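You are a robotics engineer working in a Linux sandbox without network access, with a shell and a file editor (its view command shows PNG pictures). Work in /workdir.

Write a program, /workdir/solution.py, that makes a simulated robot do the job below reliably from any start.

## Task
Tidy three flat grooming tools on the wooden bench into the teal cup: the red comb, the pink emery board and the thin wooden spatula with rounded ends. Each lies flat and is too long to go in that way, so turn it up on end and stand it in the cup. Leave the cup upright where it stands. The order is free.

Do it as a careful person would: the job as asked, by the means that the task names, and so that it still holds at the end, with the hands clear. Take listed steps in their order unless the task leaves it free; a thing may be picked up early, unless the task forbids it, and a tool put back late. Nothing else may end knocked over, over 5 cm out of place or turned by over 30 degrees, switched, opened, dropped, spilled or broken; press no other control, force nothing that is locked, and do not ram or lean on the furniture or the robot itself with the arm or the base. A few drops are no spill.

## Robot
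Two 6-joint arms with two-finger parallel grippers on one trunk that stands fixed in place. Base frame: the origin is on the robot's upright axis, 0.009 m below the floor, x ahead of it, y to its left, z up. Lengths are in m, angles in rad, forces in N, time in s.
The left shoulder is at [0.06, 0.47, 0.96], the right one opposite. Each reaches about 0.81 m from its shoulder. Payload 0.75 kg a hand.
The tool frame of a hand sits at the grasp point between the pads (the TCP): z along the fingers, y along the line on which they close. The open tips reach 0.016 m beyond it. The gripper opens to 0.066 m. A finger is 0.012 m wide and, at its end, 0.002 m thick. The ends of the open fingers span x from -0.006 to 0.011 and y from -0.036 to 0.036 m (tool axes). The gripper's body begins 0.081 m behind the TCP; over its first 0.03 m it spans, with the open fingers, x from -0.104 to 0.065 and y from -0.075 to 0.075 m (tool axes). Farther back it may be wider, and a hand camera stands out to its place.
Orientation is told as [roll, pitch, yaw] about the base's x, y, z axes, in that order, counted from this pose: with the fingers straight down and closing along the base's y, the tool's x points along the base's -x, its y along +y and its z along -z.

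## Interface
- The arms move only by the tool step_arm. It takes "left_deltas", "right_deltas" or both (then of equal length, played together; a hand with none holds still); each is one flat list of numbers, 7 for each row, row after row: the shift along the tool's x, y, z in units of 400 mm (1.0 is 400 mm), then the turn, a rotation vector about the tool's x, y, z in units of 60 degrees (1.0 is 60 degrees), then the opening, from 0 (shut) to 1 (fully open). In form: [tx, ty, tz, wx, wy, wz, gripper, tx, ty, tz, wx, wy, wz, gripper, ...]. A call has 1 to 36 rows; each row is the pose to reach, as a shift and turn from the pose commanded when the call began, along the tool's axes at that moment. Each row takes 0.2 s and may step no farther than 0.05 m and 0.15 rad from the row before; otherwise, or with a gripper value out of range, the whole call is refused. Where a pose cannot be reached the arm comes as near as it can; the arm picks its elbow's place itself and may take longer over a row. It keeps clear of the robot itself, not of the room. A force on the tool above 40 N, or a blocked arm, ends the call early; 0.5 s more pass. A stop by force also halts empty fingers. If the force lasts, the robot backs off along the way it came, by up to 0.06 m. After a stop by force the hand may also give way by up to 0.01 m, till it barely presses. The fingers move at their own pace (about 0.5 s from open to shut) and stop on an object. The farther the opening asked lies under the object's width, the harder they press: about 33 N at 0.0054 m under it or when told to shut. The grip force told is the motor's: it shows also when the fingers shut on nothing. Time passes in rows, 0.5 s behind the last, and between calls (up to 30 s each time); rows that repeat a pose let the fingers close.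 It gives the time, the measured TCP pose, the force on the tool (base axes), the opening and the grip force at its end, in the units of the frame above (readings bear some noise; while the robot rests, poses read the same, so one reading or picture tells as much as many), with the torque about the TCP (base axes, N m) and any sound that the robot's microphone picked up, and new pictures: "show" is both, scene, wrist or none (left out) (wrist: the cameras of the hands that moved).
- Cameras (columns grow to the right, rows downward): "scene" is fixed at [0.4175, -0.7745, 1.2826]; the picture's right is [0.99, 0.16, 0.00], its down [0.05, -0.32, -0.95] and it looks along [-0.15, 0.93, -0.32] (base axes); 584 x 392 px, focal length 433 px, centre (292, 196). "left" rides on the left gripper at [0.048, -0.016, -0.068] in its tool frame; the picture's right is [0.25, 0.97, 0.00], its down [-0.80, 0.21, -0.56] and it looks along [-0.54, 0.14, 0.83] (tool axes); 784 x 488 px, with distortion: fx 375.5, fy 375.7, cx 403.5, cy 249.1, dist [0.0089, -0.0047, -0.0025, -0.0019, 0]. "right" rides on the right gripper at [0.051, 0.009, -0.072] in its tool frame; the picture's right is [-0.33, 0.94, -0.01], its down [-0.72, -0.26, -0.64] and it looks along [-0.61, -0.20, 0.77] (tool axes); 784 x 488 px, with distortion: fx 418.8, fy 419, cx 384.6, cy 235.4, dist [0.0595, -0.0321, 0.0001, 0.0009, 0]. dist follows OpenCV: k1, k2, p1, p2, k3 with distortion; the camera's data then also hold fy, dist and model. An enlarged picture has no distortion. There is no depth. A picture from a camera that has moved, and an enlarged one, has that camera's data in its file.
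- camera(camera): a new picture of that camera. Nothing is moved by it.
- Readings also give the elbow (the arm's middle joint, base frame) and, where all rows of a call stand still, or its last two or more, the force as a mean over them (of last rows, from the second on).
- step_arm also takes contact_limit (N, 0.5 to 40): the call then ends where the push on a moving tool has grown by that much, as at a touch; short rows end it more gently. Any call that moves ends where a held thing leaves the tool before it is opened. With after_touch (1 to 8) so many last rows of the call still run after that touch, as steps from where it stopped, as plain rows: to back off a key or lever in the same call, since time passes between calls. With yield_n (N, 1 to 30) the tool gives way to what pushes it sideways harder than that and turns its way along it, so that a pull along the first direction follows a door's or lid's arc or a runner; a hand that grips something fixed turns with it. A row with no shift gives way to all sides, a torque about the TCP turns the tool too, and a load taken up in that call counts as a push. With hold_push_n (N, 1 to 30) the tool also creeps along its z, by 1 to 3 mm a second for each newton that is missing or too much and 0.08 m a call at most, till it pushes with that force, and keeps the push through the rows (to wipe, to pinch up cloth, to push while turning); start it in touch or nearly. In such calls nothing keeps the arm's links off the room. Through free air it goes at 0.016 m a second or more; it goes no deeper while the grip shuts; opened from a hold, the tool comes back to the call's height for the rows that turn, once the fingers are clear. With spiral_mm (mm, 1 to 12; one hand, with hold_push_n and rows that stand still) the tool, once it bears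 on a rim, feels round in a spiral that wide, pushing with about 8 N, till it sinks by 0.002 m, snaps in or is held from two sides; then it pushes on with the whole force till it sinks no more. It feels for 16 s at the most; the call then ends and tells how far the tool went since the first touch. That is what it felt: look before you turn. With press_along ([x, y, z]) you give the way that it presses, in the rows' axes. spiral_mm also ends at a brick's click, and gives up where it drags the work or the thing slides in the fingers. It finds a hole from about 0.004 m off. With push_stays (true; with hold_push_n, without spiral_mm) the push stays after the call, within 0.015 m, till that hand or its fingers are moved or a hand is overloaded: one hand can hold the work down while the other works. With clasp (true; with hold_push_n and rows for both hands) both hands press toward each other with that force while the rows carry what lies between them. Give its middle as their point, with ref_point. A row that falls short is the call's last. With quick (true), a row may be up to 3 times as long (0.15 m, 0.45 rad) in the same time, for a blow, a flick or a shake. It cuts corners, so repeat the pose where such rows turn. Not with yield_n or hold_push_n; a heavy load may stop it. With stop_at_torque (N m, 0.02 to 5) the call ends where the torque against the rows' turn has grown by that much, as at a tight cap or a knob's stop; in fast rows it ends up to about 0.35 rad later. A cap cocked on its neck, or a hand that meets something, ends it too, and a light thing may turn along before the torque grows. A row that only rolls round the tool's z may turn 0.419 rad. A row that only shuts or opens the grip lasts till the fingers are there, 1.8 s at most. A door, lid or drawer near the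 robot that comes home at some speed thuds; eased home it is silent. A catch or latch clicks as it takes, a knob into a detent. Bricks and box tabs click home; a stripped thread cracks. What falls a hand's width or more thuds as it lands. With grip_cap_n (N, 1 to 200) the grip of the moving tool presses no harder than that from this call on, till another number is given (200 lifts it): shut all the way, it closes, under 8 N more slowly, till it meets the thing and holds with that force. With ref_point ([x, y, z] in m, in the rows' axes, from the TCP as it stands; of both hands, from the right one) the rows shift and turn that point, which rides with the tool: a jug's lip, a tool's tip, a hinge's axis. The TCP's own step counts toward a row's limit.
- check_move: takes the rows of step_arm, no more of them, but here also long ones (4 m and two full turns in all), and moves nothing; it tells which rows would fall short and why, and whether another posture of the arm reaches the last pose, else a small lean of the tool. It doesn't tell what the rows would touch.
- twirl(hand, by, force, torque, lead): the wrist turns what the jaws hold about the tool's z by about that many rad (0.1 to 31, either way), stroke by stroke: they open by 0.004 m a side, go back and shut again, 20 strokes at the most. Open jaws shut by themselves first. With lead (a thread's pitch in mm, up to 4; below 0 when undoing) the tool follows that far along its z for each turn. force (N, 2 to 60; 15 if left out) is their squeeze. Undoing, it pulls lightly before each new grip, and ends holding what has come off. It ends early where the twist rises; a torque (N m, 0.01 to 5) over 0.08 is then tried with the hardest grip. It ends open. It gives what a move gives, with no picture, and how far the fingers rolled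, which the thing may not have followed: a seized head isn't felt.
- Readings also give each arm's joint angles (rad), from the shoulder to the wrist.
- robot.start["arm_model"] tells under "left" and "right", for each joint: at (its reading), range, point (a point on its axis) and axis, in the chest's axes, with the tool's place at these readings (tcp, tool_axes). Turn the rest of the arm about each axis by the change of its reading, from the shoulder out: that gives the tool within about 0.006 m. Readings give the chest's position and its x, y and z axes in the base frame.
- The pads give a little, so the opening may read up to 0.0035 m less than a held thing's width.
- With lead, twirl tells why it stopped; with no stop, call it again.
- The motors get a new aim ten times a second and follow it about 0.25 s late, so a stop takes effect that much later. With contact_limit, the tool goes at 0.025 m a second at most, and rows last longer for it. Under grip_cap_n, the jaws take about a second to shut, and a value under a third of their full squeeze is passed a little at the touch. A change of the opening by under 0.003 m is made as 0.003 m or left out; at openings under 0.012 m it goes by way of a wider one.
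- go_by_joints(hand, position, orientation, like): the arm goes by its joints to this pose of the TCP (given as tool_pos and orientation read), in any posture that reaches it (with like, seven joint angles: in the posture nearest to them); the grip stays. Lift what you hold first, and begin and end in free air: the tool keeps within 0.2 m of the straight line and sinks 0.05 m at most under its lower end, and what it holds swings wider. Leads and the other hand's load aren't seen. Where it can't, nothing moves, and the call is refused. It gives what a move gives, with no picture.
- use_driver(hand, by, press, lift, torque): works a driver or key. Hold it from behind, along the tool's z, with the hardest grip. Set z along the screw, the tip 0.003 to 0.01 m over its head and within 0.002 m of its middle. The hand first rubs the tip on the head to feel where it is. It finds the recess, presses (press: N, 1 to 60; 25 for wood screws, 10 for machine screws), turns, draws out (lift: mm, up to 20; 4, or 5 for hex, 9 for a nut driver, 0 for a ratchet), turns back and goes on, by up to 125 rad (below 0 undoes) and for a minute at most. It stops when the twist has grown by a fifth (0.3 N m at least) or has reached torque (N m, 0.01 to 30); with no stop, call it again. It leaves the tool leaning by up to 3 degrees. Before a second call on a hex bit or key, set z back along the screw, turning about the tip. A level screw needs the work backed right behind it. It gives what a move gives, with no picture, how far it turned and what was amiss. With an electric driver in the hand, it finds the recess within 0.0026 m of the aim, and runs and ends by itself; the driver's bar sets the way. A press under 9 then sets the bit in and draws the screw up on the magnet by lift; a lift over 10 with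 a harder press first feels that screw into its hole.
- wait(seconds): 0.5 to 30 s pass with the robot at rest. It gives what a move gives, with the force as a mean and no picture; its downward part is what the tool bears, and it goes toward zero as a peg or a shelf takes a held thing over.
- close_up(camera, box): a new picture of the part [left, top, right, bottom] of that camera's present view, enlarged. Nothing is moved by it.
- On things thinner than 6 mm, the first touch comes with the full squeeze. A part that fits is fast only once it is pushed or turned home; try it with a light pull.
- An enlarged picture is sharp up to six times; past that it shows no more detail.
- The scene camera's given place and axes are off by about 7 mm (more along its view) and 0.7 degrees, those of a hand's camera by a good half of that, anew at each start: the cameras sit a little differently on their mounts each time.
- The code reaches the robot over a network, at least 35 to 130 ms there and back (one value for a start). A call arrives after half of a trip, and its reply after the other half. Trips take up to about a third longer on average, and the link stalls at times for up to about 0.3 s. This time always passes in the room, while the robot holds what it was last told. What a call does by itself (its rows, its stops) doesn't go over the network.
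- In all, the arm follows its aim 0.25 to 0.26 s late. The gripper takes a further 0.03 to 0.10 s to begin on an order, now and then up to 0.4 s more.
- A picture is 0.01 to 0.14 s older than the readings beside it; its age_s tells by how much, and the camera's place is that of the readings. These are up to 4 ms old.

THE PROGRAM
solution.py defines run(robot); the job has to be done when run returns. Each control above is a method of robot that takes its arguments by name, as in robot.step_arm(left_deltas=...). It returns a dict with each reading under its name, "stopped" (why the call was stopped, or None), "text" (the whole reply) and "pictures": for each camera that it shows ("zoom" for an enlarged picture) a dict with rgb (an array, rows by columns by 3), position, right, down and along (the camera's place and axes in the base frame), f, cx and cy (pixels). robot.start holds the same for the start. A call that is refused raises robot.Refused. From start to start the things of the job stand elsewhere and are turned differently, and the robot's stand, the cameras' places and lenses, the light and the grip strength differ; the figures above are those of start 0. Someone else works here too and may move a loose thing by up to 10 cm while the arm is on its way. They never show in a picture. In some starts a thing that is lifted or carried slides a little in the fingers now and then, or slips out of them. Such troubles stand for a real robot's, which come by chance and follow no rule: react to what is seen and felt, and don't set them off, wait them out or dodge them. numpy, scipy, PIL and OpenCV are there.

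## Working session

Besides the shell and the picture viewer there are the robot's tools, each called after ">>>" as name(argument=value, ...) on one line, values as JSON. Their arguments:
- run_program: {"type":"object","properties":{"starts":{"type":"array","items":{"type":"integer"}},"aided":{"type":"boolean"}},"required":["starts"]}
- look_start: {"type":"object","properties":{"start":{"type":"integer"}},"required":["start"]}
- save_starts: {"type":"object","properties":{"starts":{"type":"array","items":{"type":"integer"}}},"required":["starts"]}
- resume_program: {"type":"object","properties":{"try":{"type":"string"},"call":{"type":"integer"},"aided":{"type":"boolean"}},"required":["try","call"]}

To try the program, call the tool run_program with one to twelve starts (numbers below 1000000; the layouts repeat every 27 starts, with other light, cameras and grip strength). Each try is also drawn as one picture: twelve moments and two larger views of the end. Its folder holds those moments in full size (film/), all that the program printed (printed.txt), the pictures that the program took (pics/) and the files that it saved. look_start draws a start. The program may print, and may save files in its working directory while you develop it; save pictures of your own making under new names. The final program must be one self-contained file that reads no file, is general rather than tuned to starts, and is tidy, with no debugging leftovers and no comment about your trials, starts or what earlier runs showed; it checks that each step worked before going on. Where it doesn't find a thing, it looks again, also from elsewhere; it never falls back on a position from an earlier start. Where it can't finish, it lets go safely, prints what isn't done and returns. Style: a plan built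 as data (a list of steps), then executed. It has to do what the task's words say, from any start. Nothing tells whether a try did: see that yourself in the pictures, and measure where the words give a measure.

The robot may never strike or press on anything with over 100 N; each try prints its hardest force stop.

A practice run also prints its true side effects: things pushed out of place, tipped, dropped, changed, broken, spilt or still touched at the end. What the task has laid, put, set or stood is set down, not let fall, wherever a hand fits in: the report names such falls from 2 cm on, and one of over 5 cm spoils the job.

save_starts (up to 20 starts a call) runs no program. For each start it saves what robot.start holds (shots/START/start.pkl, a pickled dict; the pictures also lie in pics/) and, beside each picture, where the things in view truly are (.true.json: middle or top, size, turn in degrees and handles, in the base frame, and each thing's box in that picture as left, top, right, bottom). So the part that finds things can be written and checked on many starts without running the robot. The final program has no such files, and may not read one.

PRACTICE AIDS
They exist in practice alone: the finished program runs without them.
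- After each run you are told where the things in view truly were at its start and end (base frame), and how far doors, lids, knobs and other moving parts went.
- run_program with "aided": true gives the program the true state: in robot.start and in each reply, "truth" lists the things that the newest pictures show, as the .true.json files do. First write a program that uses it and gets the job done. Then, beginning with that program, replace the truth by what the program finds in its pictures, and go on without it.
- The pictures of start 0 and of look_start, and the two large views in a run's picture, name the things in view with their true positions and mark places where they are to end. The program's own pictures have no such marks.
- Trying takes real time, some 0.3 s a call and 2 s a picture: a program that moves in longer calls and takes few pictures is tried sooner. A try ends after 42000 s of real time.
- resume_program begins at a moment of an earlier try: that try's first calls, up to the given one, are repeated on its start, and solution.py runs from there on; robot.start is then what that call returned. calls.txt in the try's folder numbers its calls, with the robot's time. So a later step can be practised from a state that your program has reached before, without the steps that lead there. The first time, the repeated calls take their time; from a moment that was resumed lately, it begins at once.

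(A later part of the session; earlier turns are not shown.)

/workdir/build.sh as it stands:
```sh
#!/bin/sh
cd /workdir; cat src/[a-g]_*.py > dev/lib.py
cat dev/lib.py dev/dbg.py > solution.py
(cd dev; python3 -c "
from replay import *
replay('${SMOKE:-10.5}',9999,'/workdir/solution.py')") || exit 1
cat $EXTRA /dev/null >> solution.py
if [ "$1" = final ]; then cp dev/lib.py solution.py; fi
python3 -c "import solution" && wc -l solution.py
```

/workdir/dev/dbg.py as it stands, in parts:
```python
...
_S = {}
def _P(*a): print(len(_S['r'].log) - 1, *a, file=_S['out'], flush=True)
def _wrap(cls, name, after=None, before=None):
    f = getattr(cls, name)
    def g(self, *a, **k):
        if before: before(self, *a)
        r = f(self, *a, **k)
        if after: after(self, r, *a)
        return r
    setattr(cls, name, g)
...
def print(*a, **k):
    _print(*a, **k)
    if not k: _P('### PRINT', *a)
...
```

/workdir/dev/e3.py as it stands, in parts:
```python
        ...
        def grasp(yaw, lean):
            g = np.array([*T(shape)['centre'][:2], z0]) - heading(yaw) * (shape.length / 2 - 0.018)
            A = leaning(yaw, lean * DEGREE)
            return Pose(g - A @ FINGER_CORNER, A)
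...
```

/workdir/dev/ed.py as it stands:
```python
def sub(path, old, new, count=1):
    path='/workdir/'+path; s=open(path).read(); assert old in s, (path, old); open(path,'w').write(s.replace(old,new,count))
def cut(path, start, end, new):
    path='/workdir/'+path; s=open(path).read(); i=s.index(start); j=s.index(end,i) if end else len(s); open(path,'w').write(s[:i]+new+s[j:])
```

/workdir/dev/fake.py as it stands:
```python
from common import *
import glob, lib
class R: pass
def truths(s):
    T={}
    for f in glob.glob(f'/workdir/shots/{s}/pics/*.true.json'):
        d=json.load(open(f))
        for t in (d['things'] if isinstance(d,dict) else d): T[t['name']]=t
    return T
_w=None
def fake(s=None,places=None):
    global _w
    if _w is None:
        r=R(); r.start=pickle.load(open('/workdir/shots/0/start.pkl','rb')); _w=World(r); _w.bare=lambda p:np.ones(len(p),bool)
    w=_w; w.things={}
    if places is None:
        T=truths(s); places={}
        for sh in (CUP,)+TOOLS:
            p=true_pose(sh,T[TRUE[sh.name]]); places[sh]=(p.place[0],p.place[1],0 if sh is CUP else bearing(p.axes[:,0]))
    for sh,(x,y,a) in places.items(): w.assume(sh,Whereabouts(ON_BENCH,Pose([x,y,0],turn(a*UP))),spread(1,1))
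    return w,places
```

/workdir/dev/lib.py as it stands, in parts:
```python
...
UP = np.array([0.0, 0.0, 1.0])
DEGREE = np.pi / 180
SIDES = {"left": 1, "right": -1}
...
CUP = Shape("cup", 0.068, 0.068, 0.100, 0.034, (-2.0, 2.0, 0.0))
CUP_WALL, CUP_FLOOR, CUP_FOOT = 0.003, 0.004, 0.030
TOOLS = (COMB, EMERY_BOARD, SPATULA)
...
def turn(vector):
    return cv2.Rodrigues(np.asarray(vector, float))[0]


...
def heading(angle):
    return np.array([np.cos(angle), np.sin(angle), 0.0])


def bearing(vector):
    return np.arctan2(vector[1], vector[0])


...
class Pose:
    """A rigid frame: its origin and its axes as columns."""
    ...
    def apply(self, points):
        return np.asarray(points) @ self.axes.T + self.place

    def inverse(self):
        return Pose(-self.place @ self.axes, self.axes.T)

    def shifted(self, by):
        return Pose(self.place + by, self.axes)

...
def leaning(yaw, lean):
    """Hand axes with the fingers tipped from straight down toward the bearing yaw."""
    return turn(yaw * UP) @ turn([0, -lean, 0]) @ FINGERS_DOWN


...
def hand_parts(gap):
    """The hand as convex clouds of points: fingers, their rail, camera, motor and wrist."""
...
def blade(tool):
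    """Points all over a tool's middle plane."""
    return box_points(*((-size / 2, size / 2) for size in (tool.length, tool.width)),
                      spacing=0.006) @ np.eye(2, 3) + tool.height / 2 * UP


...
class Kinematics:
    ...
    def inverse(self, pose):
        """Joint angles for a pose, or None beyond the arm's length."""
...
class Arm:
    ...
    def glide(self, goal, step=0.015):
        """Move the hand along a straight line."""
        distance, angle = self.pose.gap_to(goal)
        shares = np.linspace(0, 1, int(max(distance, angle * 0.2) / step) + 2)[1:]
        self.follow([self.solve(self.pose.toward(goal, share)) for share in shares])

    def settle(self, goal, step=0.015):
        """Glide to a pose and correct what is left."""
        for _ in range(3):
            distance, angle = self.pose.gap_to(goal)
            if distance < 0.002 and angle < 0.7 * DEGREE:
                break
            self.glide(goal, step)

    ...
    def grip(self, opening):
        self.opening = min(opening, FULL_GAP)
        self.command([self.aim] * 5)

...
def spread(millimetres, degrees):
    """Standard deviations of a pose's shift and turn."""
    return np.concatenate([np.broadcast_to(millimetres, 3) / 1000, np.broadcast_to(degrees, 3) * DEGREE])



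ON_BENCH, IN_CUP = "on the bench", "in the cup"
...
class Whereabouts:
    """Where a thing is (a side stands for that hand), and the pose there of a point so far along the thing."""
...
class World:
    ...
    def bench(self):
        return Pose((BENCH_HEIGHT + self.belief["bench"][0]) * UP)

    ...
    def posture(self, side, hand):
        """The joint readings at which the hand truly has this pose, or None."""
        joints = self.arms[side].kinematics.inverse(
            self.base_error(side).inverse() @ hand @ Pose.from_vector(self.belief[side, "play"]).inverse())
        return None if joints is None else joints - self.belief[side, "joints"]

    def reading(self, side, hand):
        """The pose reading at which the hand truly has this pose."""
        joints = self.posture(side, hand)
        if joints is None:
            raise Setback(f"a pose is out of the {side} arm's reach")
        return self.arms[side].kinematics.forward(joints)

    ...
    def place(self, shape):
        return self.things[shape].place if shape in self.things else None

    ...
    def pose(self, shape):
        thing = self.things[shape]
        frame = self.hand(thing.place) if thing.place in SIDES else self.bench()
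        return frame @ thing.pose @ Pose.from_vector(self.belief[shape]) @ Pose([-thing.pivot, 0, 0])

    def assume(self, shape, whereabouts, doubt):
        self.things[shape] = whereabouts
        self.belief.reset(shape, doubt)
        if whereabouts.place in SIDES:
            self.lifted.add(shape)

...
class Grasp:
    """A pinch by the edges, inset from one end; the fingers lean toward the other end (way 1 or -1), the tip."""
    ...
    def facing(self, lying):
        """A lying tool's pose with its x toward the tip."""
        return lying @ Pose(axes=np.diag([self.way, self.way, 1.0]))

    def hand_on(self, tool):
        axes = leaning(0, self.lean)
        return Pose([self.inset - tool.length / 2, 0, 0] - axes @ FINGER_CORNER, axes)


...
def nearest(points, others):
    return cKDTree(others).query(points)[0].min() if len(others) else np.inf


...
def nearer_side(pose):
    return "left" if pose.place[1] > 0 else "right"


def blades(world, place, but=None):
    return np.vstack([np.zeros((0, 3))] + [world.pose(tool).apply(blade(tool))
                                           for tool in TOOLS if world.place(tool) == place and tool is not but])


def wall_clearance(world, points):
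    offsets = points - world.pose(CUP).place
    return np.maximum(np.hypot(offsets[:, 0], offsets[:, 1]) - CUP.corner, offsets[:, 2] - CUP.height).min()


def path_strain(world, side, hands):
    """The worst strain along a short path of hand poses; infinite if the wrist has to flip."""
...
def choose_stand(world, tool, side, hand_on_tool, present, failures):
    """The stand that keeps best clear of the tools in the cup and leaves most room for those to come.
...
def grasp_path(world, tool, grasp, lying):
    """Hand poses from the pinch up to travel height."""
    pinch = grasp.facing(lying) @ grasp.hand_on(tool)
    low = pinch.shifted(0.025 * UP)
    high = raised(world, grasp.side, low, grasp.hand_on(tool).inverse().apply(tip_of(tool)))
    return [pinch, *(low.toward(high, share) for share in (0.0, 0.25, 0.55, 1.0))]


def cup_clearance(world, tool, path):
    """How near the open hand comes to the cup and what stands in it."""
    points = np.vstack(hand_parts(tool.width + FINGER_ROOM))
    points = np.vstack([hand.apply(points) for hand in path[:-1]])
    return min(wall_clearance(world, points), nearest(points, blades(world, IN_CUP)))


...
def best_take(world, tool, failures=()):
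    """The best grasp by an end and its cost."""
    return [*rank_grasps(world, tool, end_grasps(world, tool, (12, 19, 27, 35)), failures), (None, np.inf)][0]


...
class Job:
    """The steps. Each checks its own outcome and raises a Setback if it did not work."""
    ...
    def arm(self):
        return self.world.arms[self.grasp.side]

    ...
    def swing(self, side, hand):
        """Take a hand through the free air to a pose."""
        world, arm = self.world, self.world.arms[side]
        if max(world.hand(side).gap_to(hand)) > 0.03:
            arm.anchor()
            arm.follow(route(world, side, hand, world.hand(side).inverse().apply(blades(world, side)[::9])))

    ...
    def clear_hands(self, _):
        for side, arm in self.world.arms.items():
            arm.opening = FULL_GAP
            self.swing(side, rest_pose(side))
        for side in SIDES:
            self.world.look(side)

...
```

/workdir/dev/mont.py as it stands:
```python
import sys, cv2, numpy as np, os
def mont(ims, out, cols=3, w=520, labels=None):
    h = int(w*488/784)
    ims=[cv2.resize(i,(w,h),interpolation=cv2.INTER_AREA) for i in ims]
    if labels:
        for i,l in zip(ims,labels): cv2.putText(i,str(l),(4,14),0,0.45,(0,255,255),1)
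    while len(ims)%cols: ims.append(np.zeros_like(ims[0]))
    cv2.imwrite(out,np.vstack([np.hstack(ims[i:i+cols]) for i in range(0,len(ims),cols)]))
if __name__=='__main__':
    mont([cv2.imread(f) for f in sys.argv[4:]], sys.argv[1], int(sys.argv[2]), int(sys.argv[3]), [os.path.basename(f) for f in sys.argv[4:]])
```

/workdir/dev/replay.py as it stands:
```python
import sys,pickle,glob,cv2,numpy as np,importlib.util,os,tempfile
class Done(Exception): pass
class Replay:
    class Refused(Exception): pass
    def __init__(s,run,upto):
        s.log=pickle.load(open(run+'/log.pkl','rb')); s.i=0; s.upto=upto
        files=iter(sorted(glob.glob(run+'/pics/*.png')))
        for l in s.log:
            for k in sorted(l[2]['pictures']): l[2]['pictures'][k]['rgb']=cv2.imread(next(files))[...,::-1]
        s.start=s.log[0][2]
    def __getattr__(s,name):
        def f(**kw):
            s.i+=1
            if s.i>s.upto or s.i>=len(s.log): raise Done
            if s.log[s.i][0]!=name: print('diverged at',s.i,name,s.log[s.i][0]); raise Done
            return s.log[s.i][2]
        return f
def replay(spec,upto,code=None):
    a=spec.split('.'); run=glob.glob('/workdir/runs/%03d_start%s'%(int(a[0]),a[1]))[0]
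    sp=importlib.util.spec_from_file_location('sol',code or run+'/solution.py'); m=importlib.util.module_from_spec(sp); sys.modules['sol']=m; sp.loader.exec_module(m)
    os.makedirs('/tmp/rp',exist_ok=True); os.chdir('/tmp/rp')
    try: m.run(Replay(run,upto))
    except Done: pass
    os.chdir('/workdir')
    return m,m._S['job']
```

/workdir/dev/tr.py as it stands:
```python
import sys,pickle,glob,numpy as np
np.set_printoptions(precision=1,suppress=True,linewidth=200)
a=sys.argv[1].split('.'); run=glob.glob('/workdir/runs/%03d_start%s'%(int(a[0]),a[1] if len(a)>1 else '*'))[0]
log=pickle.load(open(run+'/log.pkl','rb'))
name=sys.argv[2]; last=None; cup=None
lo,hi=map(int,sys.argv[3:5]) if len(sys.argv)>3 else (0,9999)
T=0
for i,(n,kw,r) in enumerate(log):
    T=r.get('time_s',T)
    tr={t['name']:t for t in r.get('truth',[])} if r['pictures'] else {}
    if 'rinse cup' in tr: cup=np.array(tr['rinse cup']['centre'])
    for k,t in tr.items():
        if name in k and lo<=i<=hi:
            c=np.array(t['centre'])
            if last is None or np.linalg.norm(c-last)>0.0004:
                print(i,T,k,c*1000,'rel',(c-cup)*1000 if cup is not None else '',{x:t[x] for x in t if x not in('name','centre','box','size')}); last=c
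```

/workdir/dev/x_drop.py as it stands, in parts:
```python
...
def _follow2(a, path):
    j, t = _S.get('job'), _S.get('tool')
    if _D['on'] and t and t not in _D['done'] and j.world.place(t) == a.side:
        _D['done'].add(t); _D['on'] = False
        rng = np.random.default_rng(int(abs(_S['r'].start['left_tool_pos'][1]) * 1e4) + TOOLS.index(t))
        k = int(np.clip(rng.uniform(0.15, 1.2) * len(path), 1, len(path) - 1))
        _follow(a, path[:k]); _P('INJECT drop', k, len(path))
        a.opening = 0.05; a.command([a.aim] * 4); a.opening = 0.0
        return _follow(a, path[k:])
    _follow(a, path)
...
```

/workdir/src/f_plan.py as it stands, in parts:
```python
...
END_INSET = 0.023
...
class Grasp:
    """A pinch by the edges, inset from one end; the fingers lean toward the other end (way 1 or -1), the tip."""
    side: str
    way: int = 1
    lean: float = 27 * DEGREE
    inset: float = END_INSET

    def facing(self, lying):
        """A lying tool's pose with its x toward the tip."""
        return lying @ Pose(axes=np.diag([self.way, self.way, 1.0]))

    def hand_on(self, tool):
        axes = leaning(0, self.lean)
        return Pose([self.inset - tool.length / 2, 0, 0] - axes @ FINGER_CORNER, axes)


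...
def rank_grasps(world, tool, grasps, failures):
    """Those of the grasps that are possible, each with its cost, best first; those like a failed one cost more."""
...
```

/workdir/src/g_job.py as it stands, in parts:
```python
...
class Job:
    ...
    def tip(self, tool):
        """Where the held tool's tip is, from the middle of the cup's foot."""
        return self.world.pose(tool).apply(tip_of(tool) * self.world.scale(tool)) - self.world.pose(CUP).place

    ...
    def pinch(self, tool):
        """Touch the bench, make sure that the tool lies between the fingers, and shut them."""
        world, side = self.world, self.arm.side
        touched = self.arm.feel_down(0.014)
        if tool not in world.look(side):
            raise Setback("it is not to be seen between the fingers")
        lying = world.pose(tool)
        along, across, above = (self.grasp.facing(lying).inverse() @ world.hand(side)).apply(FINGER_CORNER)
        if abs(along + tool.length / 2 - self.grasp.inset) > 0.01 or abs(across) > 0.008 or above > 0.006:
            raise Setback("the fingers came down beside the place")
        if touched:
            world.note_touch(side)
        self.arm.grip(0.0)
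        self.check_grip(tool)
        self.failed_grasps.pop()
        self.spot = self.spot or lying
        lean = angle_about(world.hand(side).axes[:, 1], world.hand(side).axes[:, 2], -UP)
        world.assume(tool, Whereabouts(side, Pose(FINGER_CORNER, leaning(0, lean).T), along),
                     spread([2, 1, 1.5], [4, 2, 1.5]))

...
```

```bash
cd /workdir/dev && cat > x_cup.py <<'E'

_D = {'done': set(), 'n': Counter()}
def _jolt(j, t, where):
    rng = np.random.default_rng(int(abs(_S['r'].start['left_tool_pos'][1]) * 1e4))
    when = rng.permutation(['carry', 'lower', 'inspect'])[TOOLS.index(t)]
    if where == 'inspect':
        _D['n'][t] += 1
        if _D['n'][t] != 4: return
    if t in _D['done'] or when != where: return
    _D['done'].add(t); w = j.world
    by = rng.uniform(0.03, 0.09) * heading(rng.uniform(0, 7, 3)[TOOLS.index(t)])
    _P('INJECT cup', where, by * 100)
    for s in (CUP, *TOOLS):
        if s is CUP or w.place(s) == IN_CUP: w.things[s].pose = w.things[s].pose.shifted(by)
    if where != 'carry' and where != 'inspect': j.arm.glide(j.arm.pose.shifted(by))
_wrap(Job, 'carry', before=lambda j, t: _jolt(j, t, 'carry'))
_wrap(Job, 'lower', before=lambda j, t: _jolt(j, t, 'lower'))
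_wrap(Job, 'inspect', before=lambda j, t, s: _jolt(j, t, 'inspect'))
E
cd .. && EXTRA=dev/x_cup.py ./build.sh
```

```text
All three tools stand in the cup.
1646 solution.py
```

>>> run_program(starts=[27,32,33], aided=true)

```text
start 27: the program ran to its end; ended at 368 s after 227 calls; force stops 0; side effects: none; picture: runs/014_start27/film.png
truly, at the start (base frame, m): wide comb middle [0.514, 0.154, 0.871], turned 154.0 degrees; rinse cup middle [0.384, 0.017, 0.919], turned 29.0 degrees; emery board middle [0.485, -0.176, 0.871], turned 175.0 degrees; wooden spatula middle [0.354, -0.221, 0.871], turned -88.0 degrees; retainer case lid middle [0.587, -0.319, 0.9], turned to -0.0 degrees (shut 0.0, open 115.0); vitamin tablet middle [0.591, -0.228, 0.876], turned -98.0 degrees; vitamin tablet middle [0.595, -0.192, 0.876], turned -102.0 degrees; pill dish middle [0.6, -0.21, 0.875], turned -97.0 degrees; retainer case middle [0.587, -0.319, 0.883], turned -97.0 degrees; vitamin tablet middle [0.614, -0.231, 0.876], turned -91.0 degrees; vitamin tablet middle [0.618, -0.195, 0.876], turned -91.0 degrees; gel brush middle [0.617, -0.074, 0.875], turned -97.0 degrees
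truly, at the end (base frame, m): wide comb middle [0.405, 0.011, 0.951], turned -14.0 degrees; rinse cup middle [0.385, 0.017, 0.919], turned 29.0 degrees; emery board middle [0.365, 0.005, 0.947], turned -57.0 degrees; wooden spatula middle [0.374, 0.038, 0.946], turned 28.0 degrees; hand wash pump middle [0.568, -0.539, 1.017], slid to -0.0 (shut 0.0, open 0.013); retainer case lid middle [0.587, -0.319, 0.9], turned to -0.0 degrees (shut 0.0, open 115.0)
truly, parts that move: retainer case lid turns from 0 (shut) to 115 (open) degrees: -0 at the start, -0 to -0 on the way, -0 at the end; hand wash pump slides from 0 (shut) to 13 (open) mm: -0 at the start, -0 to -0 on the way, -0 at the end; roller heater switch turns from 0 (shut) to 20 (open) degrees: 0 at the start, 0 to 0 on the way, 0 at the end; roller heater lid turns from 0 (shut) to 95 (open) degrees: -0 at the start, -0 to -0 on the way, -0 at the end; morning monday lid turns from 0 (shut) to 120 (open) degrees: -0 at the start, -0 to -0 on the way, -0 at the end; morning thursday lid turns from 0 (shut) to 120 (open) degrees: -0 at the start, -0 to -0 on the way, -0 at the end; morning wednesday lid turns from 0 (shut) to 120 (open) degrees: -0 at the start, -0 to -0 on the way, -0 at the end; morning friday lid turns from 0 (shut) to 120 (open) degrees: -0 at the start, -0 to -0 on the way, -0 at the end
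Setback in lower (emery board): things have moved
Setback in carry (spatula): things do not keep still
All three tools stand in the cup.

start 32: the program ran to its end; ended at 345 s after 224 calls; force stops 0; side effects: none; picture: runs/014_start32/film.png
truly, at the start (base frame, m): wide comb middle [0.354, 0.317, 0.853], turned -119.0 degrees; rinse cup middle [0.358, 0.127, 0.901], turned 161.0 degrees; emery board middle [0.403, 0.007, 0.853], turned -65.0 degrees; wooden spatula middle [0.498, -0.167, 0.853], turned 171.0 degrees; hand wash pump middle [0.649, -0.428, 0.999], slid to -0.0 (shut 0.0, open 0.013); nail swatch stick middle [0.584, 0.23, 0.857], turned -74.0 degrees; gel brush middle [0.565, 0.017, 0.857], turned -123.0 degrees; guest towel middle [0.033, -0.791, 1.249], its own corners [[0.176, -0.767, 1.133], [-0.107, -0.786, 1.143], [-0.102, -0.814, 1.14], [0.173, -0.797, 1.149]], 9% lying open; hair roller middle [0.621, 0.337, 0.879], turned -87.0 degrees; hand wash bottle middle [0.661, -0.427, 0.914], turned -87.0 degrees; hair roller middle [0.653, 0.293, 0.879], turned -87.0 degrees
truly, at the end (base frame, m): wide comb middle [0.378, 0.136, 0.934], turned -151.0 degrees; rinse cup middle [0.36, 0.127, 0.901], turned 161.0 degrees; emery board middle [0.336, 0.126, 0.929], turned 101.0 degrees; wooden spatula middle [0.367, 0.103, 0.929], turned 16.0 degrees
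truly, parts that move: hand wash pump slides from 0 (shut) to 13 (open) mm: -0 at the start, -0 to -0 on the way, -0 at the end; roller heater switch turns from 0 (shut) to 20 (open) degrees: 0 at the start, 0 to 0 on the way, 0 at the end; toiletries cupboard door turns from 0 (shut) to 95 (open) degrees: 0 at the start, 0 to 0 on the way, 0 at the end; roller heater lid turns from 0 (shut) to 95 (open) degrees: -0 at the start, -0 to -0 on the way, -0 at the end; retainer case lid turns from 0 (shut) to 115 (open) degrees: -0 at the start, -0 to -0 on the way, -0 at the end; morning friday lid turns from 0 (shut) to 120 (open) degrees: -0 at the start, -0 to -0 on the way, -0 at the end; morning thursday lid turns from 0 (shut) to 120 (open) degrees: -0 at the start, -0 to -0 on the way, -0 at the end; morning saturday lid turns from 0 (shut) to 120 (open) degrees: -0 at the start, -0 to -0 on the way, -0 at the end
Setback in lower (comb): things have moved
Setback in lift (spatula): the right arm stopped: stopped in row 5 (right hand): the held thing left the tool; the commanded pose is now the measured one
All three tools stand in the cup.

start 33: the program ran to its end; ended at 301 s after 181 calls; force stops 0; side effects: none; picture: runs/014_start33/film.png
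truly, at the start (base frame, m): wide comb middle [0.431, 0.248, 0.855], turned 33.0 degrees; rinse cup middle [0.413, 0.061, 0.903], turned -87.0 degrees; emery board middle [0.458, -0.078, 0.855], turned 93.0 degrees; wooden spatula middle [0.394, -0.207, 0.855], turned 9.0 degrees; gel brush middle [0.602, 0.004, 0.859], turned -100.0 degrees; vitamin tablet middle [0.619, -0.111, 0.86], turned -90.0 degrees; vitamin tablet middle [0.623, -0.144, 0.86], turned -86.0 degrees
truly, at the end (base frame, m): wide comb middle [0.436, 0.06, 0.936], turned 175.0 degrees; rinse cup middle [0.413, 0.061, 0.903], turned -87.0 degrees; emery board middle [0.482, -0.034, 0.855], turned 91.0 degrees; wooden spatula middle [0.411, 0.037, 0.931], turned 176.0 degrees
truly, parts that move: roller heater switch turns from 0 (shut) to 20 (open) degrees: 0 at the start, 0 to 0 on the way, 0 at the end; toiletries cupboard door turns from 0 (shut) to 95 (open) degrees: 0 at the start, 0 to 0 on the way, 0 at the end; morning monday lid turns from 0 (shut) to 120 (open) degrees: -0 at the start, -0 to -0 on the way, -0 at the end; roller heater lid turns from 0 (shut) to 95 (open) degrees: -0 at the start, -0 to -0 on the way, -0 at the end; retainer case lid turns from 0 (shut) to 115 (open) degrees: -0 at the start, -0 to -0 on the way, -0 at the end; morning tuesday lid turns from 0 (shut) to 120 (open) degrees: -0 at the start, -0 to -0 on the way, -0 at the end; morning wednesday lid turns from 0 (shut) to 120 (open) degrees: -0 at the start, -0 to -0 on the way, -0 at the end; hand wash pump slides from 0 (shut) to 13 (open) mm: -0 at the start, -0 to -0 on the way, -0 at the end
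Setback in approach (emery board): the emery board is not to be seen
Setback in choose (emery board): neither hand can take it from where it lies
Setback in choose (emery board): neither hand can take it from where it lies
Not done: emery board not stood in the cup.
```

```bash
cd /workdir && awk '/CHOOSE emery/{f=1} f' runs/014_start33/dbg.txt | head -24; python3 dev/tr.py 14.33 emery
```

```text
62 CHOOSE emery board t 93.3
62   grasp ()  right lean 19 inset 0.023 cost 0.39 at [45.6 -7.5 85.1] front 0.21
62 APPROACH emery board t 93.3
65   look r ['cu', 'co', 'em'] cu n30 s0.70 u0.6 | em n93 s1.00 u0.9 
68   look r ['em'] em n140 s1.00 u1.3 
70   lose emery board
70   look r [] em n160 s0.00 u0.0[0. 0.] 
70   lose emery board
70 ### PRINT Setback in approach (emery board): the emery board is not to be seen
70 BACK_OUT emery board t 108.6
73 LOCATE emery board t 114.8
76   look l ['cu', 'co']  
79   look r ['em'] ?em n160 s1.00 u0.4 
79 CHOOSE emery board t 128.1
79   lose emery board
79 ### PRINT Setback in choose (emery board): neither hand can take it from where it lies
79 BACK_OUT emery board t 128.1
80 LOCATE spatula t 130.5
83   look l ['cu', 'co']  
86   look r ['cu', 'em'] ?em n160 s1.00 u0.4 
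88   look r ['cu', 'co', 'em']  
91   look l ['cu', 'co', 'em']  
94   look r ['cu', 'co', 'em']  
97   look l ['cu', 'em']  
0 0.0 emery board [458. -78. 855.] rel [  45. -139.  -48.] {'yaw': 93.0, 'tilt': 0, 'foot_top_z': [0.853, 0.858]}
70 108.6 emery board [482. -34. 855.] rel [ 69. -95. -48.] {'yaw': 91.0, 'tilt': 0, 'foot_top_z': [0.853, 0.858]}
```

```bash
cd /workdir/dev && cat > t8.py <<'E'
from replay import *
import sys
np.set_printoptions(precision=2,suppress=True,linewidth=200)
m,j=replay(sys.argv[1],int(sys.argv[2]),*sys.argv[4:])
w=j.world; tool=m.TOOLS[int(sys.argv[3])]; p=w.pose(tool)
print(p.place,np.degrees(m.bearing(p.axes[:,0])),w.pose(m.CUP).place)
for g in m.SHIFT_GRASPS:
    h=g.facing(p)@g.hand_on(tool); q=w.posture(g.side,h)
    if q is None: continue
    path=m.grasp_path(w,tool,g,p)
    print(g.side[0],g.way,round(np.degrees(g.lean)),g.inset,q,'strain %.1f %.1f'%(m.path_strain(w,g.side,[h]),m.path_strain(w,g.side,path)),'clear %.3f %.3f'%(m.cup_clearance(w,tool,path[:2]),m.cup_clearance(w,tool,path)))
E
python3 t8.py 14.33 88 1; cd ..; python3 dev/show.py 14.33 2 79 88 91 94
```

```text
Setback in approach (emery board): the emery board is not to be seen
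Setback in choose (emery board): neither hand can take it from where it lies
[ 0.5 -0.   0.9] 1.0248177254448094 [0.4 0.1 0.9]
l 1 18 0.023 [ 1.   1.1  0.   0.5 -0.3  1.4  1.1] strain 2.0 inf clear -0.007 -0.007
l 1 33 0.023 [ 1.1  0.9  0.   0.9 -0.6  1.1  1.4] strain 0.0 0.0 clear -0.001 -0.001
l 1 33 0.05 [ 1.1  1.   0.   0.7 -0.6  1.2  1.3] strain 0.4 0.4 clear -0.010 -0.010
l 1 33 0.075 [ 1.   1.1  0.   0.5 -0.5  1.2  1.2] strain 1.7 2.1 clear -0.013 -0.013
r 1 5 0.023 [ 0.9  0.9  0.   0.9 -0.1  1.3  0.9] strain 0.0 0.1 clear -0.005 -0.005
r 1 5 0.05 [ 0.9  1.   0.   0.6 -0.1  1.4  0.8] strain 0.5 0.8 clear -0.005 -0.005
r 1 18 0.023 [ 1.   0.7  0.   1.1 -0.3  1.1  1. ] strain 0.0 0.0 clear -0.007 -0.007
r 1 18 0.05 [ 0.9  0.8  0.   1.  -0.3  1.1  1. ] strain 0.0 0.0 clear -0.012 -0.012
r 1 18 0.075 [ 0.9  0.9  0.   0.8 -0.3  1.2  0.9] strain 0.0 0.1 clear -0.008 -0.008
r 1 18 0.1 [ 0.9  1.   0.   0.6 -0.3  1.3  0.9] strain 0.6 0.8 clear 0.009 0.007
r 1 33 0.023 [ 1.   0.7  0.   1.3 -0.6  0.9  1.3] strain 0.0 0.0 clear -0.001 -0.001
r 1 33 0.05 [ 1.   0.7  0.   1.2 -0.6  0.9  1.3] strain 0.0 0.1 clear -0.010 -0.010
r 1 33 0.075 [ 1.   0.8  0.   1.1 -0.6  0.9  1.2] strain 0.0 0.0 clear -0.013 -0.013
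r 1 33 0.1 [ 0.9  0.8  0.   1.  -0.6  1.   1.1] strain 0.0 0.0 clear -0.010 -0.010
r 1 33 0.125 [ 0.9  0.9  0.   0.9 -0.5  1.   1. ] strain 0.0 0.0 clear 0.005 0.005
r -1 5 0.1 [ 0.8  1.2  0.   0.3  0.   1.7 -2.3] strain inf inf clear -0.000 -0.000
r -1 5 0.125 [ 0.9  1.   0.   0.7  0.   1.5 -2.3] strain 0.4 0.6 clear -0.002 -0.002
```

View /workdir/pics/a.png

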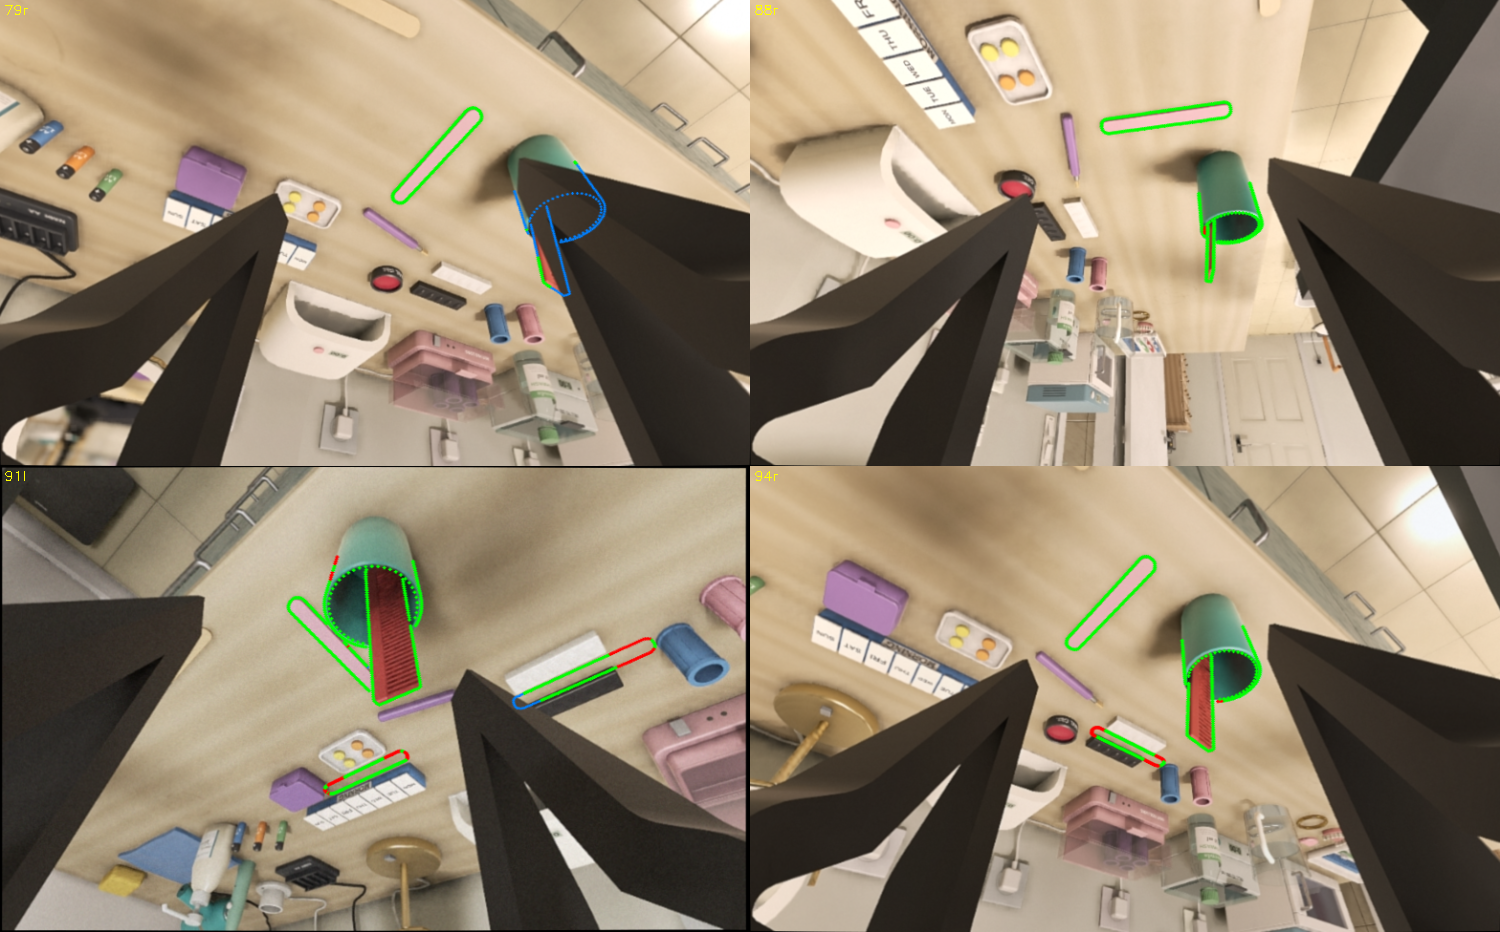

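```bash
cd /workdir/dev && cat > x_hand.py <<'E'

def _run(robot):
    j = Job(robot); _S['job'] = j; w = j.world
    j.clear_hands(None)
    a = w.arms['right']
    n = 0
    for hand in (Pose([0.36, -0.36, 1.07], leaning(100 * DEGREE, 0.0)), Pose([0.36, -0.36, 1.07], leaning(10 * DEGREE, 0.0))):
        j.swing('right', hand); a.settle(w.reading('right', hand))
        for gap in (0.066, 0.042, 0.017):
            a.grip(gap); a.grip(gap)
            r = robot.close_up(camera='scene', box=[170, 20, 420, 290])
            pickle.dump((r['pictures'], a.gap, w.hand('right').place, w.hand('right').axes), open('hand%d.pkl' % n, 'wb')); n += 1
E
cd .. && EXTRA=dev/x_hand.py ./build.sh
```

```text
All three tools stand in the cup.
1640 solution.py
```

>>> run_program(starts=[0], aided=true)

```text
start 0: the program ran to its end; ended at 41 s after 27 calls; force stops 0; side effects: none; picture: runs/015_start0/film.png
truly, at the start (base frame, m): wide comb middle [0.514, 0.154, 0.871], turned 154.0 degrees; rinse cup middle [0.384, 0.017, 0.919], turned 29.0 degrees; emery board middle [0.485, -0.176, 0.871], turned 175.0 degrees; wooden spatula middle [0.354, -0.221, 0.871], turned -88.0 degrees; vitamin tablet middle [0.595, -0.192, 0.876], turned -102.0 degrees; vitamin tablet middle [0.591, -0.228, 0.876], turned -98.0 degrees; pill dish middle [0.6, -0.21, 0.875], turned -97.0 degrees
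truly, at the end (base frame, m): wide comb middle [0.514, 0.154, 0.871], turned 154.0 degrees; rinse cup middle [0.384, 0.017, 0.919], turned 29.0 degrees; emery board middle [0.485, -0.176, 0.871], turned 175.0 degrees; wooden spatula middle [0.354, -0.221, 0.871], turned -88.0 degrees; retainer case lid middle [0.587, -0.319, 0.9], turned to -0.0 degrees (shut 0.0, open 115.0); retainer case middle [0.587, -0.319, 0.883], turned -97.0 degrees; vitamin tablet middle [0.591, -0.228, 0.876], turned -98.0 degrees; vitamin tablet middle [0.614, -0.231, 0.876], turned -91.0 degrees; pill dish middle [0.6, -0.21, 0.875], turned -97.0 degrees; vitamin tablet middle [0.595, -0.192, 0.876], turned -102.0 degrees; morning sunday lid middle [0.66, -0.359, 0.893], turned to -0.0 degrees (shut 0.0, open 120.0); morning saturday lid middle [0.663, -0.329, 0.893], turned to -0.0 degrees (shut 0.0, open 120.0); morning friday lid middle [0.667, -0.299, 0.893], turned to -0.0 degrees (shut 0.0, open 120.0); vitamin tablet middle [0.618, -0.195, 0.876], turned -91.0 degrees; morning thursday lid middle [0.671, -0.269, 0.893], turned to -0.0 degrees (shut 0.0, open 120.0); batteries drawer middle [0.458, -0.248, 0.717], slid to 0.0 (shut 0.0, open 0.32)
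truly, parts that move: hand wash pump slides from 0 (shut) to 13 (open) mm: -0 at the start, -0 to -0 on the way, -0 at the end; retainer case lid turns from 0 (shut) to 115 (open) degrees: -0 at the start, -0 to -0 on the way, -0 at the end; morning sunday lid turns from 0 (shut) to 120 (open) degrees: -0 at the start, -0 to -0 on the way, -0 at the end; morning saturday lid turns from 0 (shut) to 120 (open) degrees: -0 at the start, -0 to -0 on the way, -0 at the end; morning friday lid turns from 0 (shut) to 120 (open) degrees: -0 at the start, -0 to -0 on the way, -0 at the end; morning thursday lid turns from 0 (shut) to 120 (open) degrees: -0 at the start, -0 to -0 on the way, -0 at the end; batteries drawer slides from 0 (shut) to 320 (open) mm: 0 at the start, 0 to 0 on the way, 0 at the end
```

```bash
cd /workdir/dev && cat > t9.py <<'E'
from lib import *
import pickle
from mont import mont
ims=[]
for n in range(6):
    P,gap,pl,ax=pickle.load(open('/workdir/runs/015_start0/hand%d.pkl'%n,'rb')); c=P['zoom']; im=np.ascontiguousarray(c['rgb'][...,::-1]); h=Pose(pl,ax)
    im=np.uint8(255*(im/255.)**0.6)
    cam=Pose(c['position'],np.transpose([c['right'],c['down'],c['along']])).inverse()
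    pr=lambda X:(lambda p:p[:,:2]/p[:,2:]*c['f']+[c['cx'],c['cy']])(cam.apply(h.apply(X)))
    for part in hand_parts(gap): cv2.polylines(im,[cv2.convexHull(np.int32(pr(part)))],True,(0,255,0),1)
    ims.append(im)
print(im.shape)
mont(ims,'/workdir/pics/a.png',3,600,list('012345'))
E
python3 t9.py
```

```text
(392, 584, 3)
```

View /workdir/pics/a.png

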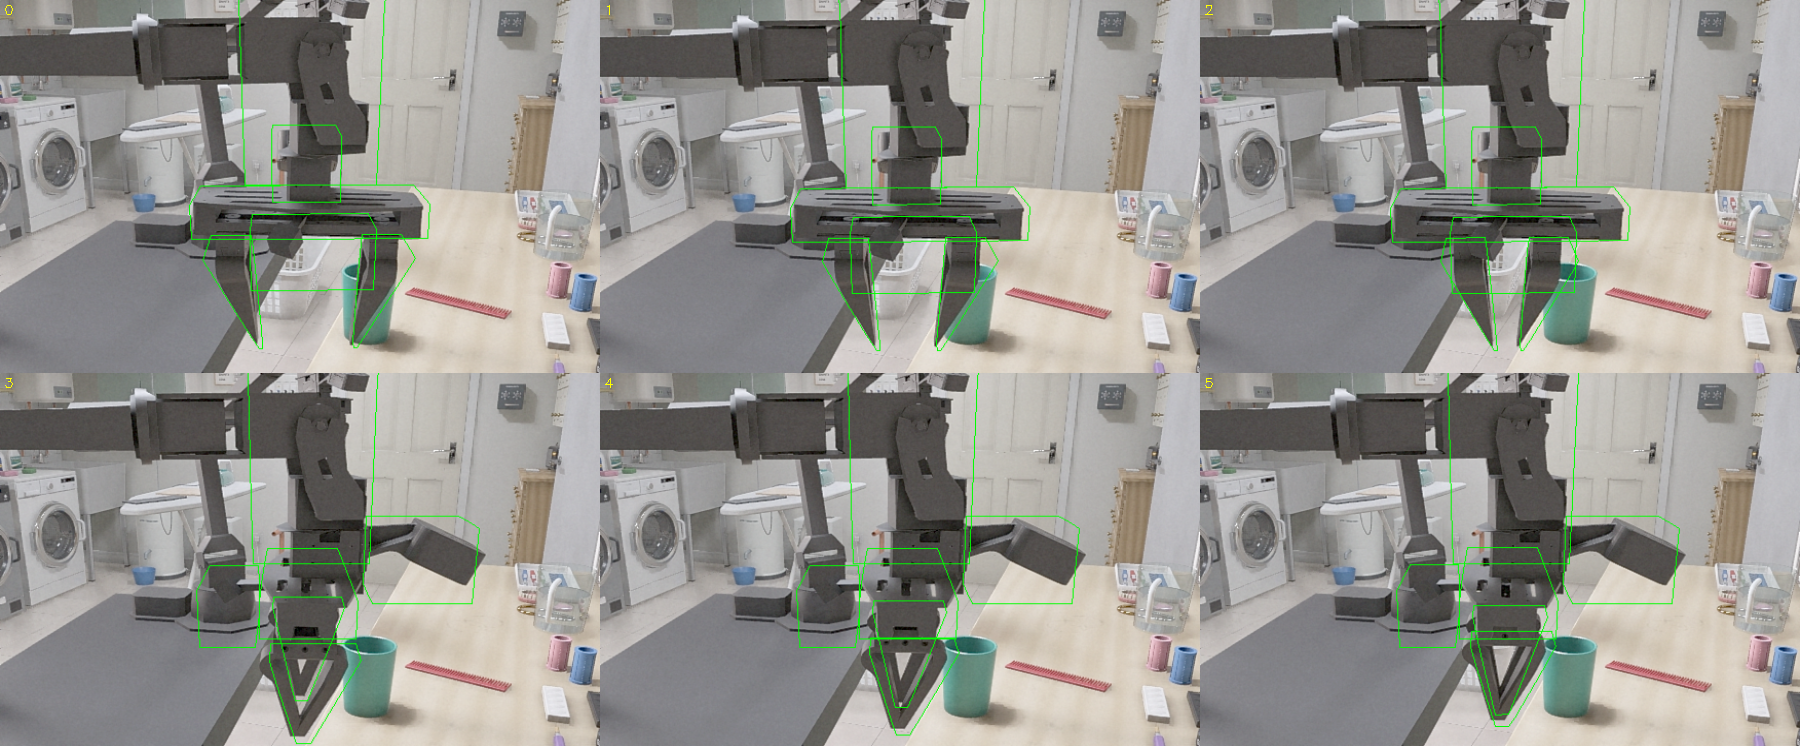

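```bash
cd /workdir/dev && cat > t10.py <<'E'
from fake import *
import sys
np.set_printoptions(precision=2,suppress=True)
rng=np.random.default_rng(int(sys.argv[1]))
cnt=Counter()
def ok(w,tool,p,leans,insets,skews,gap=None):
    for sk,ins,le,side,way in itertools.product(skews,insets,leans,SIDES,(1,-1)):
        g=Grasp(side,way,le*DEGREE,ins); piv=Pose([way*(ins-tool.length/2),0,0]); q=p@piv@Pose(axes=turn(sk*DEGREE*UP))@piv.inverse()
        if np.isinf(path_strain(w,side,[g.facing(q)@g.hand_on(tool)])): continue
        path=grasp_path(w,tool,g,q)
        if path_strain(w,side,path)<1.5 and cup_clearance(w,tool,path)>0.012: return True
    return False
cases=[]
for s in range(int(sys.argv[1]),16,2):
    w,_=fake(s)
    for tool in TOOLS:
        p0=w.pose(tool); n=0
        for k in range(200):
            if n>=30: break
            p=p0.shifted(rng.uniform(.05,.1)*heading(rng.uniform(0,7)))
            pts=p.apply(blade(tool))
            if wall_clearance(w,pts)<0.008 or pts[:,0].min()<0.25 or pts[:,0].max()>0.62 or nearest(pts,blades(w,ON_BENCH,tool))<0.008: continue
            n+=1; cnt['n']+=1
            I=(.023,.05,.075,.1,.125)
            if ok(w,tool,p,(18,33,5),I,[0]): continue
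            r=dict(none=True,fine=not ok(w,tool,p,(-10,0,9,18,26,35),(.012,.03,.05,.075,.1,.12,.138),[0]),sk15=not ok(w,tool,p,(18,33,5),I,[15,-15]),sk30=not ok(w,tool,p,(18,33,5),I,[28,-28]),any=not ok(w,tool,p,(18,33,5),I,[30,-30,60,-60,90]))
            cnt.update({k:int(v) for k,v in r.items()})
            print(s,tool.name,[k for k in r if r[k]],p.place[:2],'yaw %.0f'%np.degrees(bearing(p.axes[:,0])),'cup',w.pose(CUP).place[:2],'gap %.3f'%(wall_clearance(w,pts)),flush=True)
        g=best_take(w,tool)[0] or Grasp(nearer_side(p0)); st=choose_stand(w,tool,g.side,g.hand_on(tool),None,[])
        w.assume(tool,Whereabouts(IN_CUP,w.bench().inverse()@st.tool(tool,w.pose(CUP).place,CUP_FLOOR)),spread(1,1))
print(cnt)
E
(OMP_NUM_THREADS=1 python3 t10.py 0 > /tmp/t70.txt 2>&1 & OMP_NUM_THREADS=1 python3 t10.py 1 > /tmp/t71.txt 2>&1; wait); cat /tmp/t70.txt /tmp/t71.txt
```

```text
6 emery board ['none', 'fine', 'sk15', 'sk30'] [0.47 0.01] yaw -177 cup [0.41 0.06] gap 0.012
6 emery board ['none', 'fine', 'sk15', 'sk30'] [0.47 0.  ] yaw -177 cup [0.41 0.06] gap 0.020
6 emery board ['none', 'fine', 'sk15'] [ 0.48 -0.03] yaw -177 cup [0.41 0.06] gap 0.049
6 emery board ['none', 'fine', 'sk15', 'sk30'] [0.46 0.  ] yaw -177 cup [0.41 0.06] gap 0.017
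10 emery board ['none'] [ 0.52 -0.01] yaw -22 cup [0.42 0.1 ] gap 0.051
10 emery board ['none', 'fine', 'sk15'] [0.42 0.01] yaw -22 cup [0.42 0.1 ] gap 0.034
10 emery board ['none', 'fine', 'sk15'] [0.43 0.02] yaw -22 cup [0.42 0.1 ] gap 0.026
10 emery board ['none', 'fine', 'sk15'] [0.47 0.01] yaw -22 cup [0.42 0.1 ] gap 0.026
Counter({'n': 720, 'none': 8, 'fine': 7, 'sk15': 7, 'sk30': 3, 'any': 0})
1 emery board ['none', 'fine'] [ 0.38 -0.01] yaw -14 cup [0.36 0.05] gap 0.011
1 emery board ['none'] [ 0.43 -0.02] yaw -14 cup [0.36 0.05] gap 0.008
11 emery board ['none'] [ 0.53 -0.04] yaw 80 cup [ 0.41 -0.1 ] gap 0.073
11 emery board ['none'] [ 0.51 -0.04] yaw 80 cup [ 0.41 -0.1 ] gap 0.052
11 emery board ['none'] [ 0.48 -0.07] yaw 80 cup [ 0.41 -0.1 ] gap 0.026
13 emery board ['none'] [ 0.51 -0.04] yaw 170 cup [0.46 0.06] gap 0.053
Counter({'n': 720, 'none': 6, 'fine': 1, 'sk15': 0, 'sk30': 0, 'any': 0})
```

```bash
cd /workdir/dev && python3 - <<'E'
from ed import *
sub('src/f_plan.py','''    """A pinch by the edges, inset from one end; the fingers lean toward the other end (way 1 or -1), the tip."""
    side: str
    way: int = 1
    lean: float = 27 * DEGREE
    inset: float = END_INSET
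''','''    """A pinch by the edges, inset from one end; the fingers lean toward the other end (way 1 or -1), the tip.

    Where room is short they come down askew, and turn the tool as they shut.
    """
    side: str
    way: int = 1
    lean: float = 27 * DEGREE
    inset: float = END_INSET
    skew: float = 0.0
''')
sub('src/f_plan.py','axes = leaning(0, self.lean)','axes = leaning(self.skew, self.lean)')
sub('src/g_job.py','''                     spread([2, 1, 1.5], [4, 2, 1.5]))''','''                     spread([2, 1, 1.5], [4, 2, 1.5]) + abs(self.grasp.skew) * spread([8, 2, 0], [0, 4, 25]))''')
E
cat > x_skew.py <<'E'

_bt = best_take
def best_take(w, tool, failures=()):
    g, c = _bt(w, tool, failures)
    if g is None: return g, c
    return rank_grasps(w, tool, [replace(g, skew=s * DEGREE) for s in (-28, 28)], failures)[0][0], c
E
cd .. && EXTRA=dev/x_skew.py ./build.sh
```

```text
All three tools stand in the cup.
1638 solution.py
```

>>> run_program(starts=[54,59], aided=true)

```text
start 54: the program ran to its end; ended at 385 s after 275 calls; force stops 0; side effects: none; picture: runs/016_start54/film.png
truly, at the start (base frame, m): wide comb middle [0.514, 0.154, 0.871], turned 154.0 degrees; rinse cup middle [0.384, 0.017, 0.919], turned 29.0 degrees; emery board middle [0.485, -0.176, 0.871], turned 175.0 degrees; wooden spatula middle [0.354, -0.221, 0.871], turned -88.0 degrees; retainer case lid middle [0.587, -0.319, 0.9], turned to -0.0 degrees (shut 0.0, open 115.0); vitamin tablet middle [0.591, -0.228, 0.876], turned -98.0 degrees; vitamin tablet middle [0.595, -0.192, 0.876], turned -102.0 degrees; pill dish middle [0.6, -0.21, 0.875], turned -97.0 degrees; retainer case middle [0.587, -0.319, 0.883], turned -97.0 degrees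; vitamin tablet middle [0.614, -0.231, 0.876], turned -91.0 degrees; vitamin tablet middle [0.618, -0.195, 0.876], turned -91.0 degrees; gel brush middle [0.617, -0.074, 0.875], turned -97.0 degrees
truly, at the end (base frame, m): wide comb middle [0.391, 0.036, 0.953], turned 87.0 degrees; rinse cup middle [0.385, 0.018, 0.919], turned 29.0 degrees; emery board middle [0.361, 0.013, 0.947], turned -89.0 degrees; wooden spatula middle [0.397, -0.005, 0.947], turned 27.0 degrees; hand wash pump middle [0.568, -0.539, 1.017], slid to -0.0 (shut 0.0, open 0.013); retainer case lid middle [0.587, -0.319, 0.9], turned to -0.0 degrees (shut 0.0, open 115.0)
truly, parts that move: retainer case lid turns from 0 (shut) to 115 (open) degrees: -0 at the start, -0 to -0 on the way, -0 at the end; hand wash pump slides from 0 (shut) to 13 (open) mm: -0 at the start, -0 to -0 on the way, -0 at the end; roller heater switch turns from 0 (shut) to 20 (open) degrees: 0 at the start, 0 to 0 on the way, 0 at the end; roller heater lid turns from 0 (shut) to 95 (open) degrees: -0 at the start, -0 to -0 on the way, -0 at the end; morning monday lid turns from 0 (shut) to 120 (open) degrees: -0 at the start, -0 to -0 on the way, -0 at the end; morning wednesday lid turns from 0 (shut) to 120 (open) degrees: -0 at the start, -0 to -0 on the way, -0 at the end; morning thursday lid turns from 0 (shut) to 120 (open) degrees: -0 at the start, -0 to -0 on the way, -0 at the end; morning tuesday lid turns from 0 (shut) to 120 (open) degrees: -0 at the start, -0 to -0 on the way, -0 at the end
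Setback in pinch (emery board): it is not between the fingers
Setback in approach (emery board): the emery board is not to be seen
Setback in lower (emery board): it is not to be seen in the fingers
All three tools stand in the cup.

start 59: the program ran to its end; ended at 395 s after 265 calls; force stops 0; side effects: none; picture: runs/016_start59/film.png
truly, at the start (base frame, m): wide comb middle [0.354, 0.317, 0.853], turned -119.0 degrees; rinse cup middle [0.358, 0.127, 0.901], turned 161.0 degrees; emery board middle [0.403, 0.007, 0.853], turned -65.0 degrees; wooden spatula middle [0.498, -0.167, 0.853], turned 171.0 degrees; hand wash pump middle [0.649, -0.428, 0.999], slid to -0.0 (shut 0.0, open 0.013); nail swatch stick middle [0.584, 0.23, 0.857], turned -74.0 degrees; gel brush middle [0.565, 0.017, 0.857], turned -123.0 degrees; hair roller middle [0.621, 0.337, 0.879], turned -87.0 degrees; hand wash bottle middle [0.661, -0.427, 0.914], turned -87.0 degrees
truly, at the end (base frame, m): wide comb middle [0.379, 0.126, 0.934], turned 167.0 degrees; rinse cup middle [0.359, 0.127, 0.901], turned 160.0 degrees; emery board middle [0.333, 0.127, 0.929], turned 93.0 degrees; wooden spatula middle [0.357, 0.103, 0.929], turned -1.0 degrees
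truly, parts that move: hand wash pump slides from 0 (shut) to 13 (open) mm: -0 at the start, -0 to -0 on the way, -0 at the end; roller heater switch turns from 0 (shut) to 20 (open) degrees: 0 at the start, 0 to 0 on the way, 0 at the end; roller heater lid turns from 0 (shut) to 95 (open) degrees: -0 at the start, -0 to -0 on the way, -0 at the end; toiletries cupboard door turns from 0 (shut) to 95 (open) degrees: 0 at the start, 0 to 0 on the way, 0 at the end; retainer case lid turns from 0 (shut) to 115 (open) degrees: -0 at the start, -0 to -0 on the way, -0 at the end; morning friday lid turns from 0 (shut) to 120 (open) degrees: -0 at the start, -0 to -0 on the way, -0 at the end; morning thursday lid turns from 0 (shut) to 120 (open) degrees: -0 at the start, -0 to -0 on the way, -0 at the end; morning saturday lid turns from 0 (shut) to 120 (open) degrees: -0 at the start, -0 to -0 on the way, -0 at the end
Setback in approach (comb): the comb is not to be seen
Setback in lower (emery board): its tip did not reach the cup's floor
Setback in pinch (spatula): it is not between the fingers
Setback in approach (spatula): the spatula is not to be seen
All three tools stand in the cup.
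```

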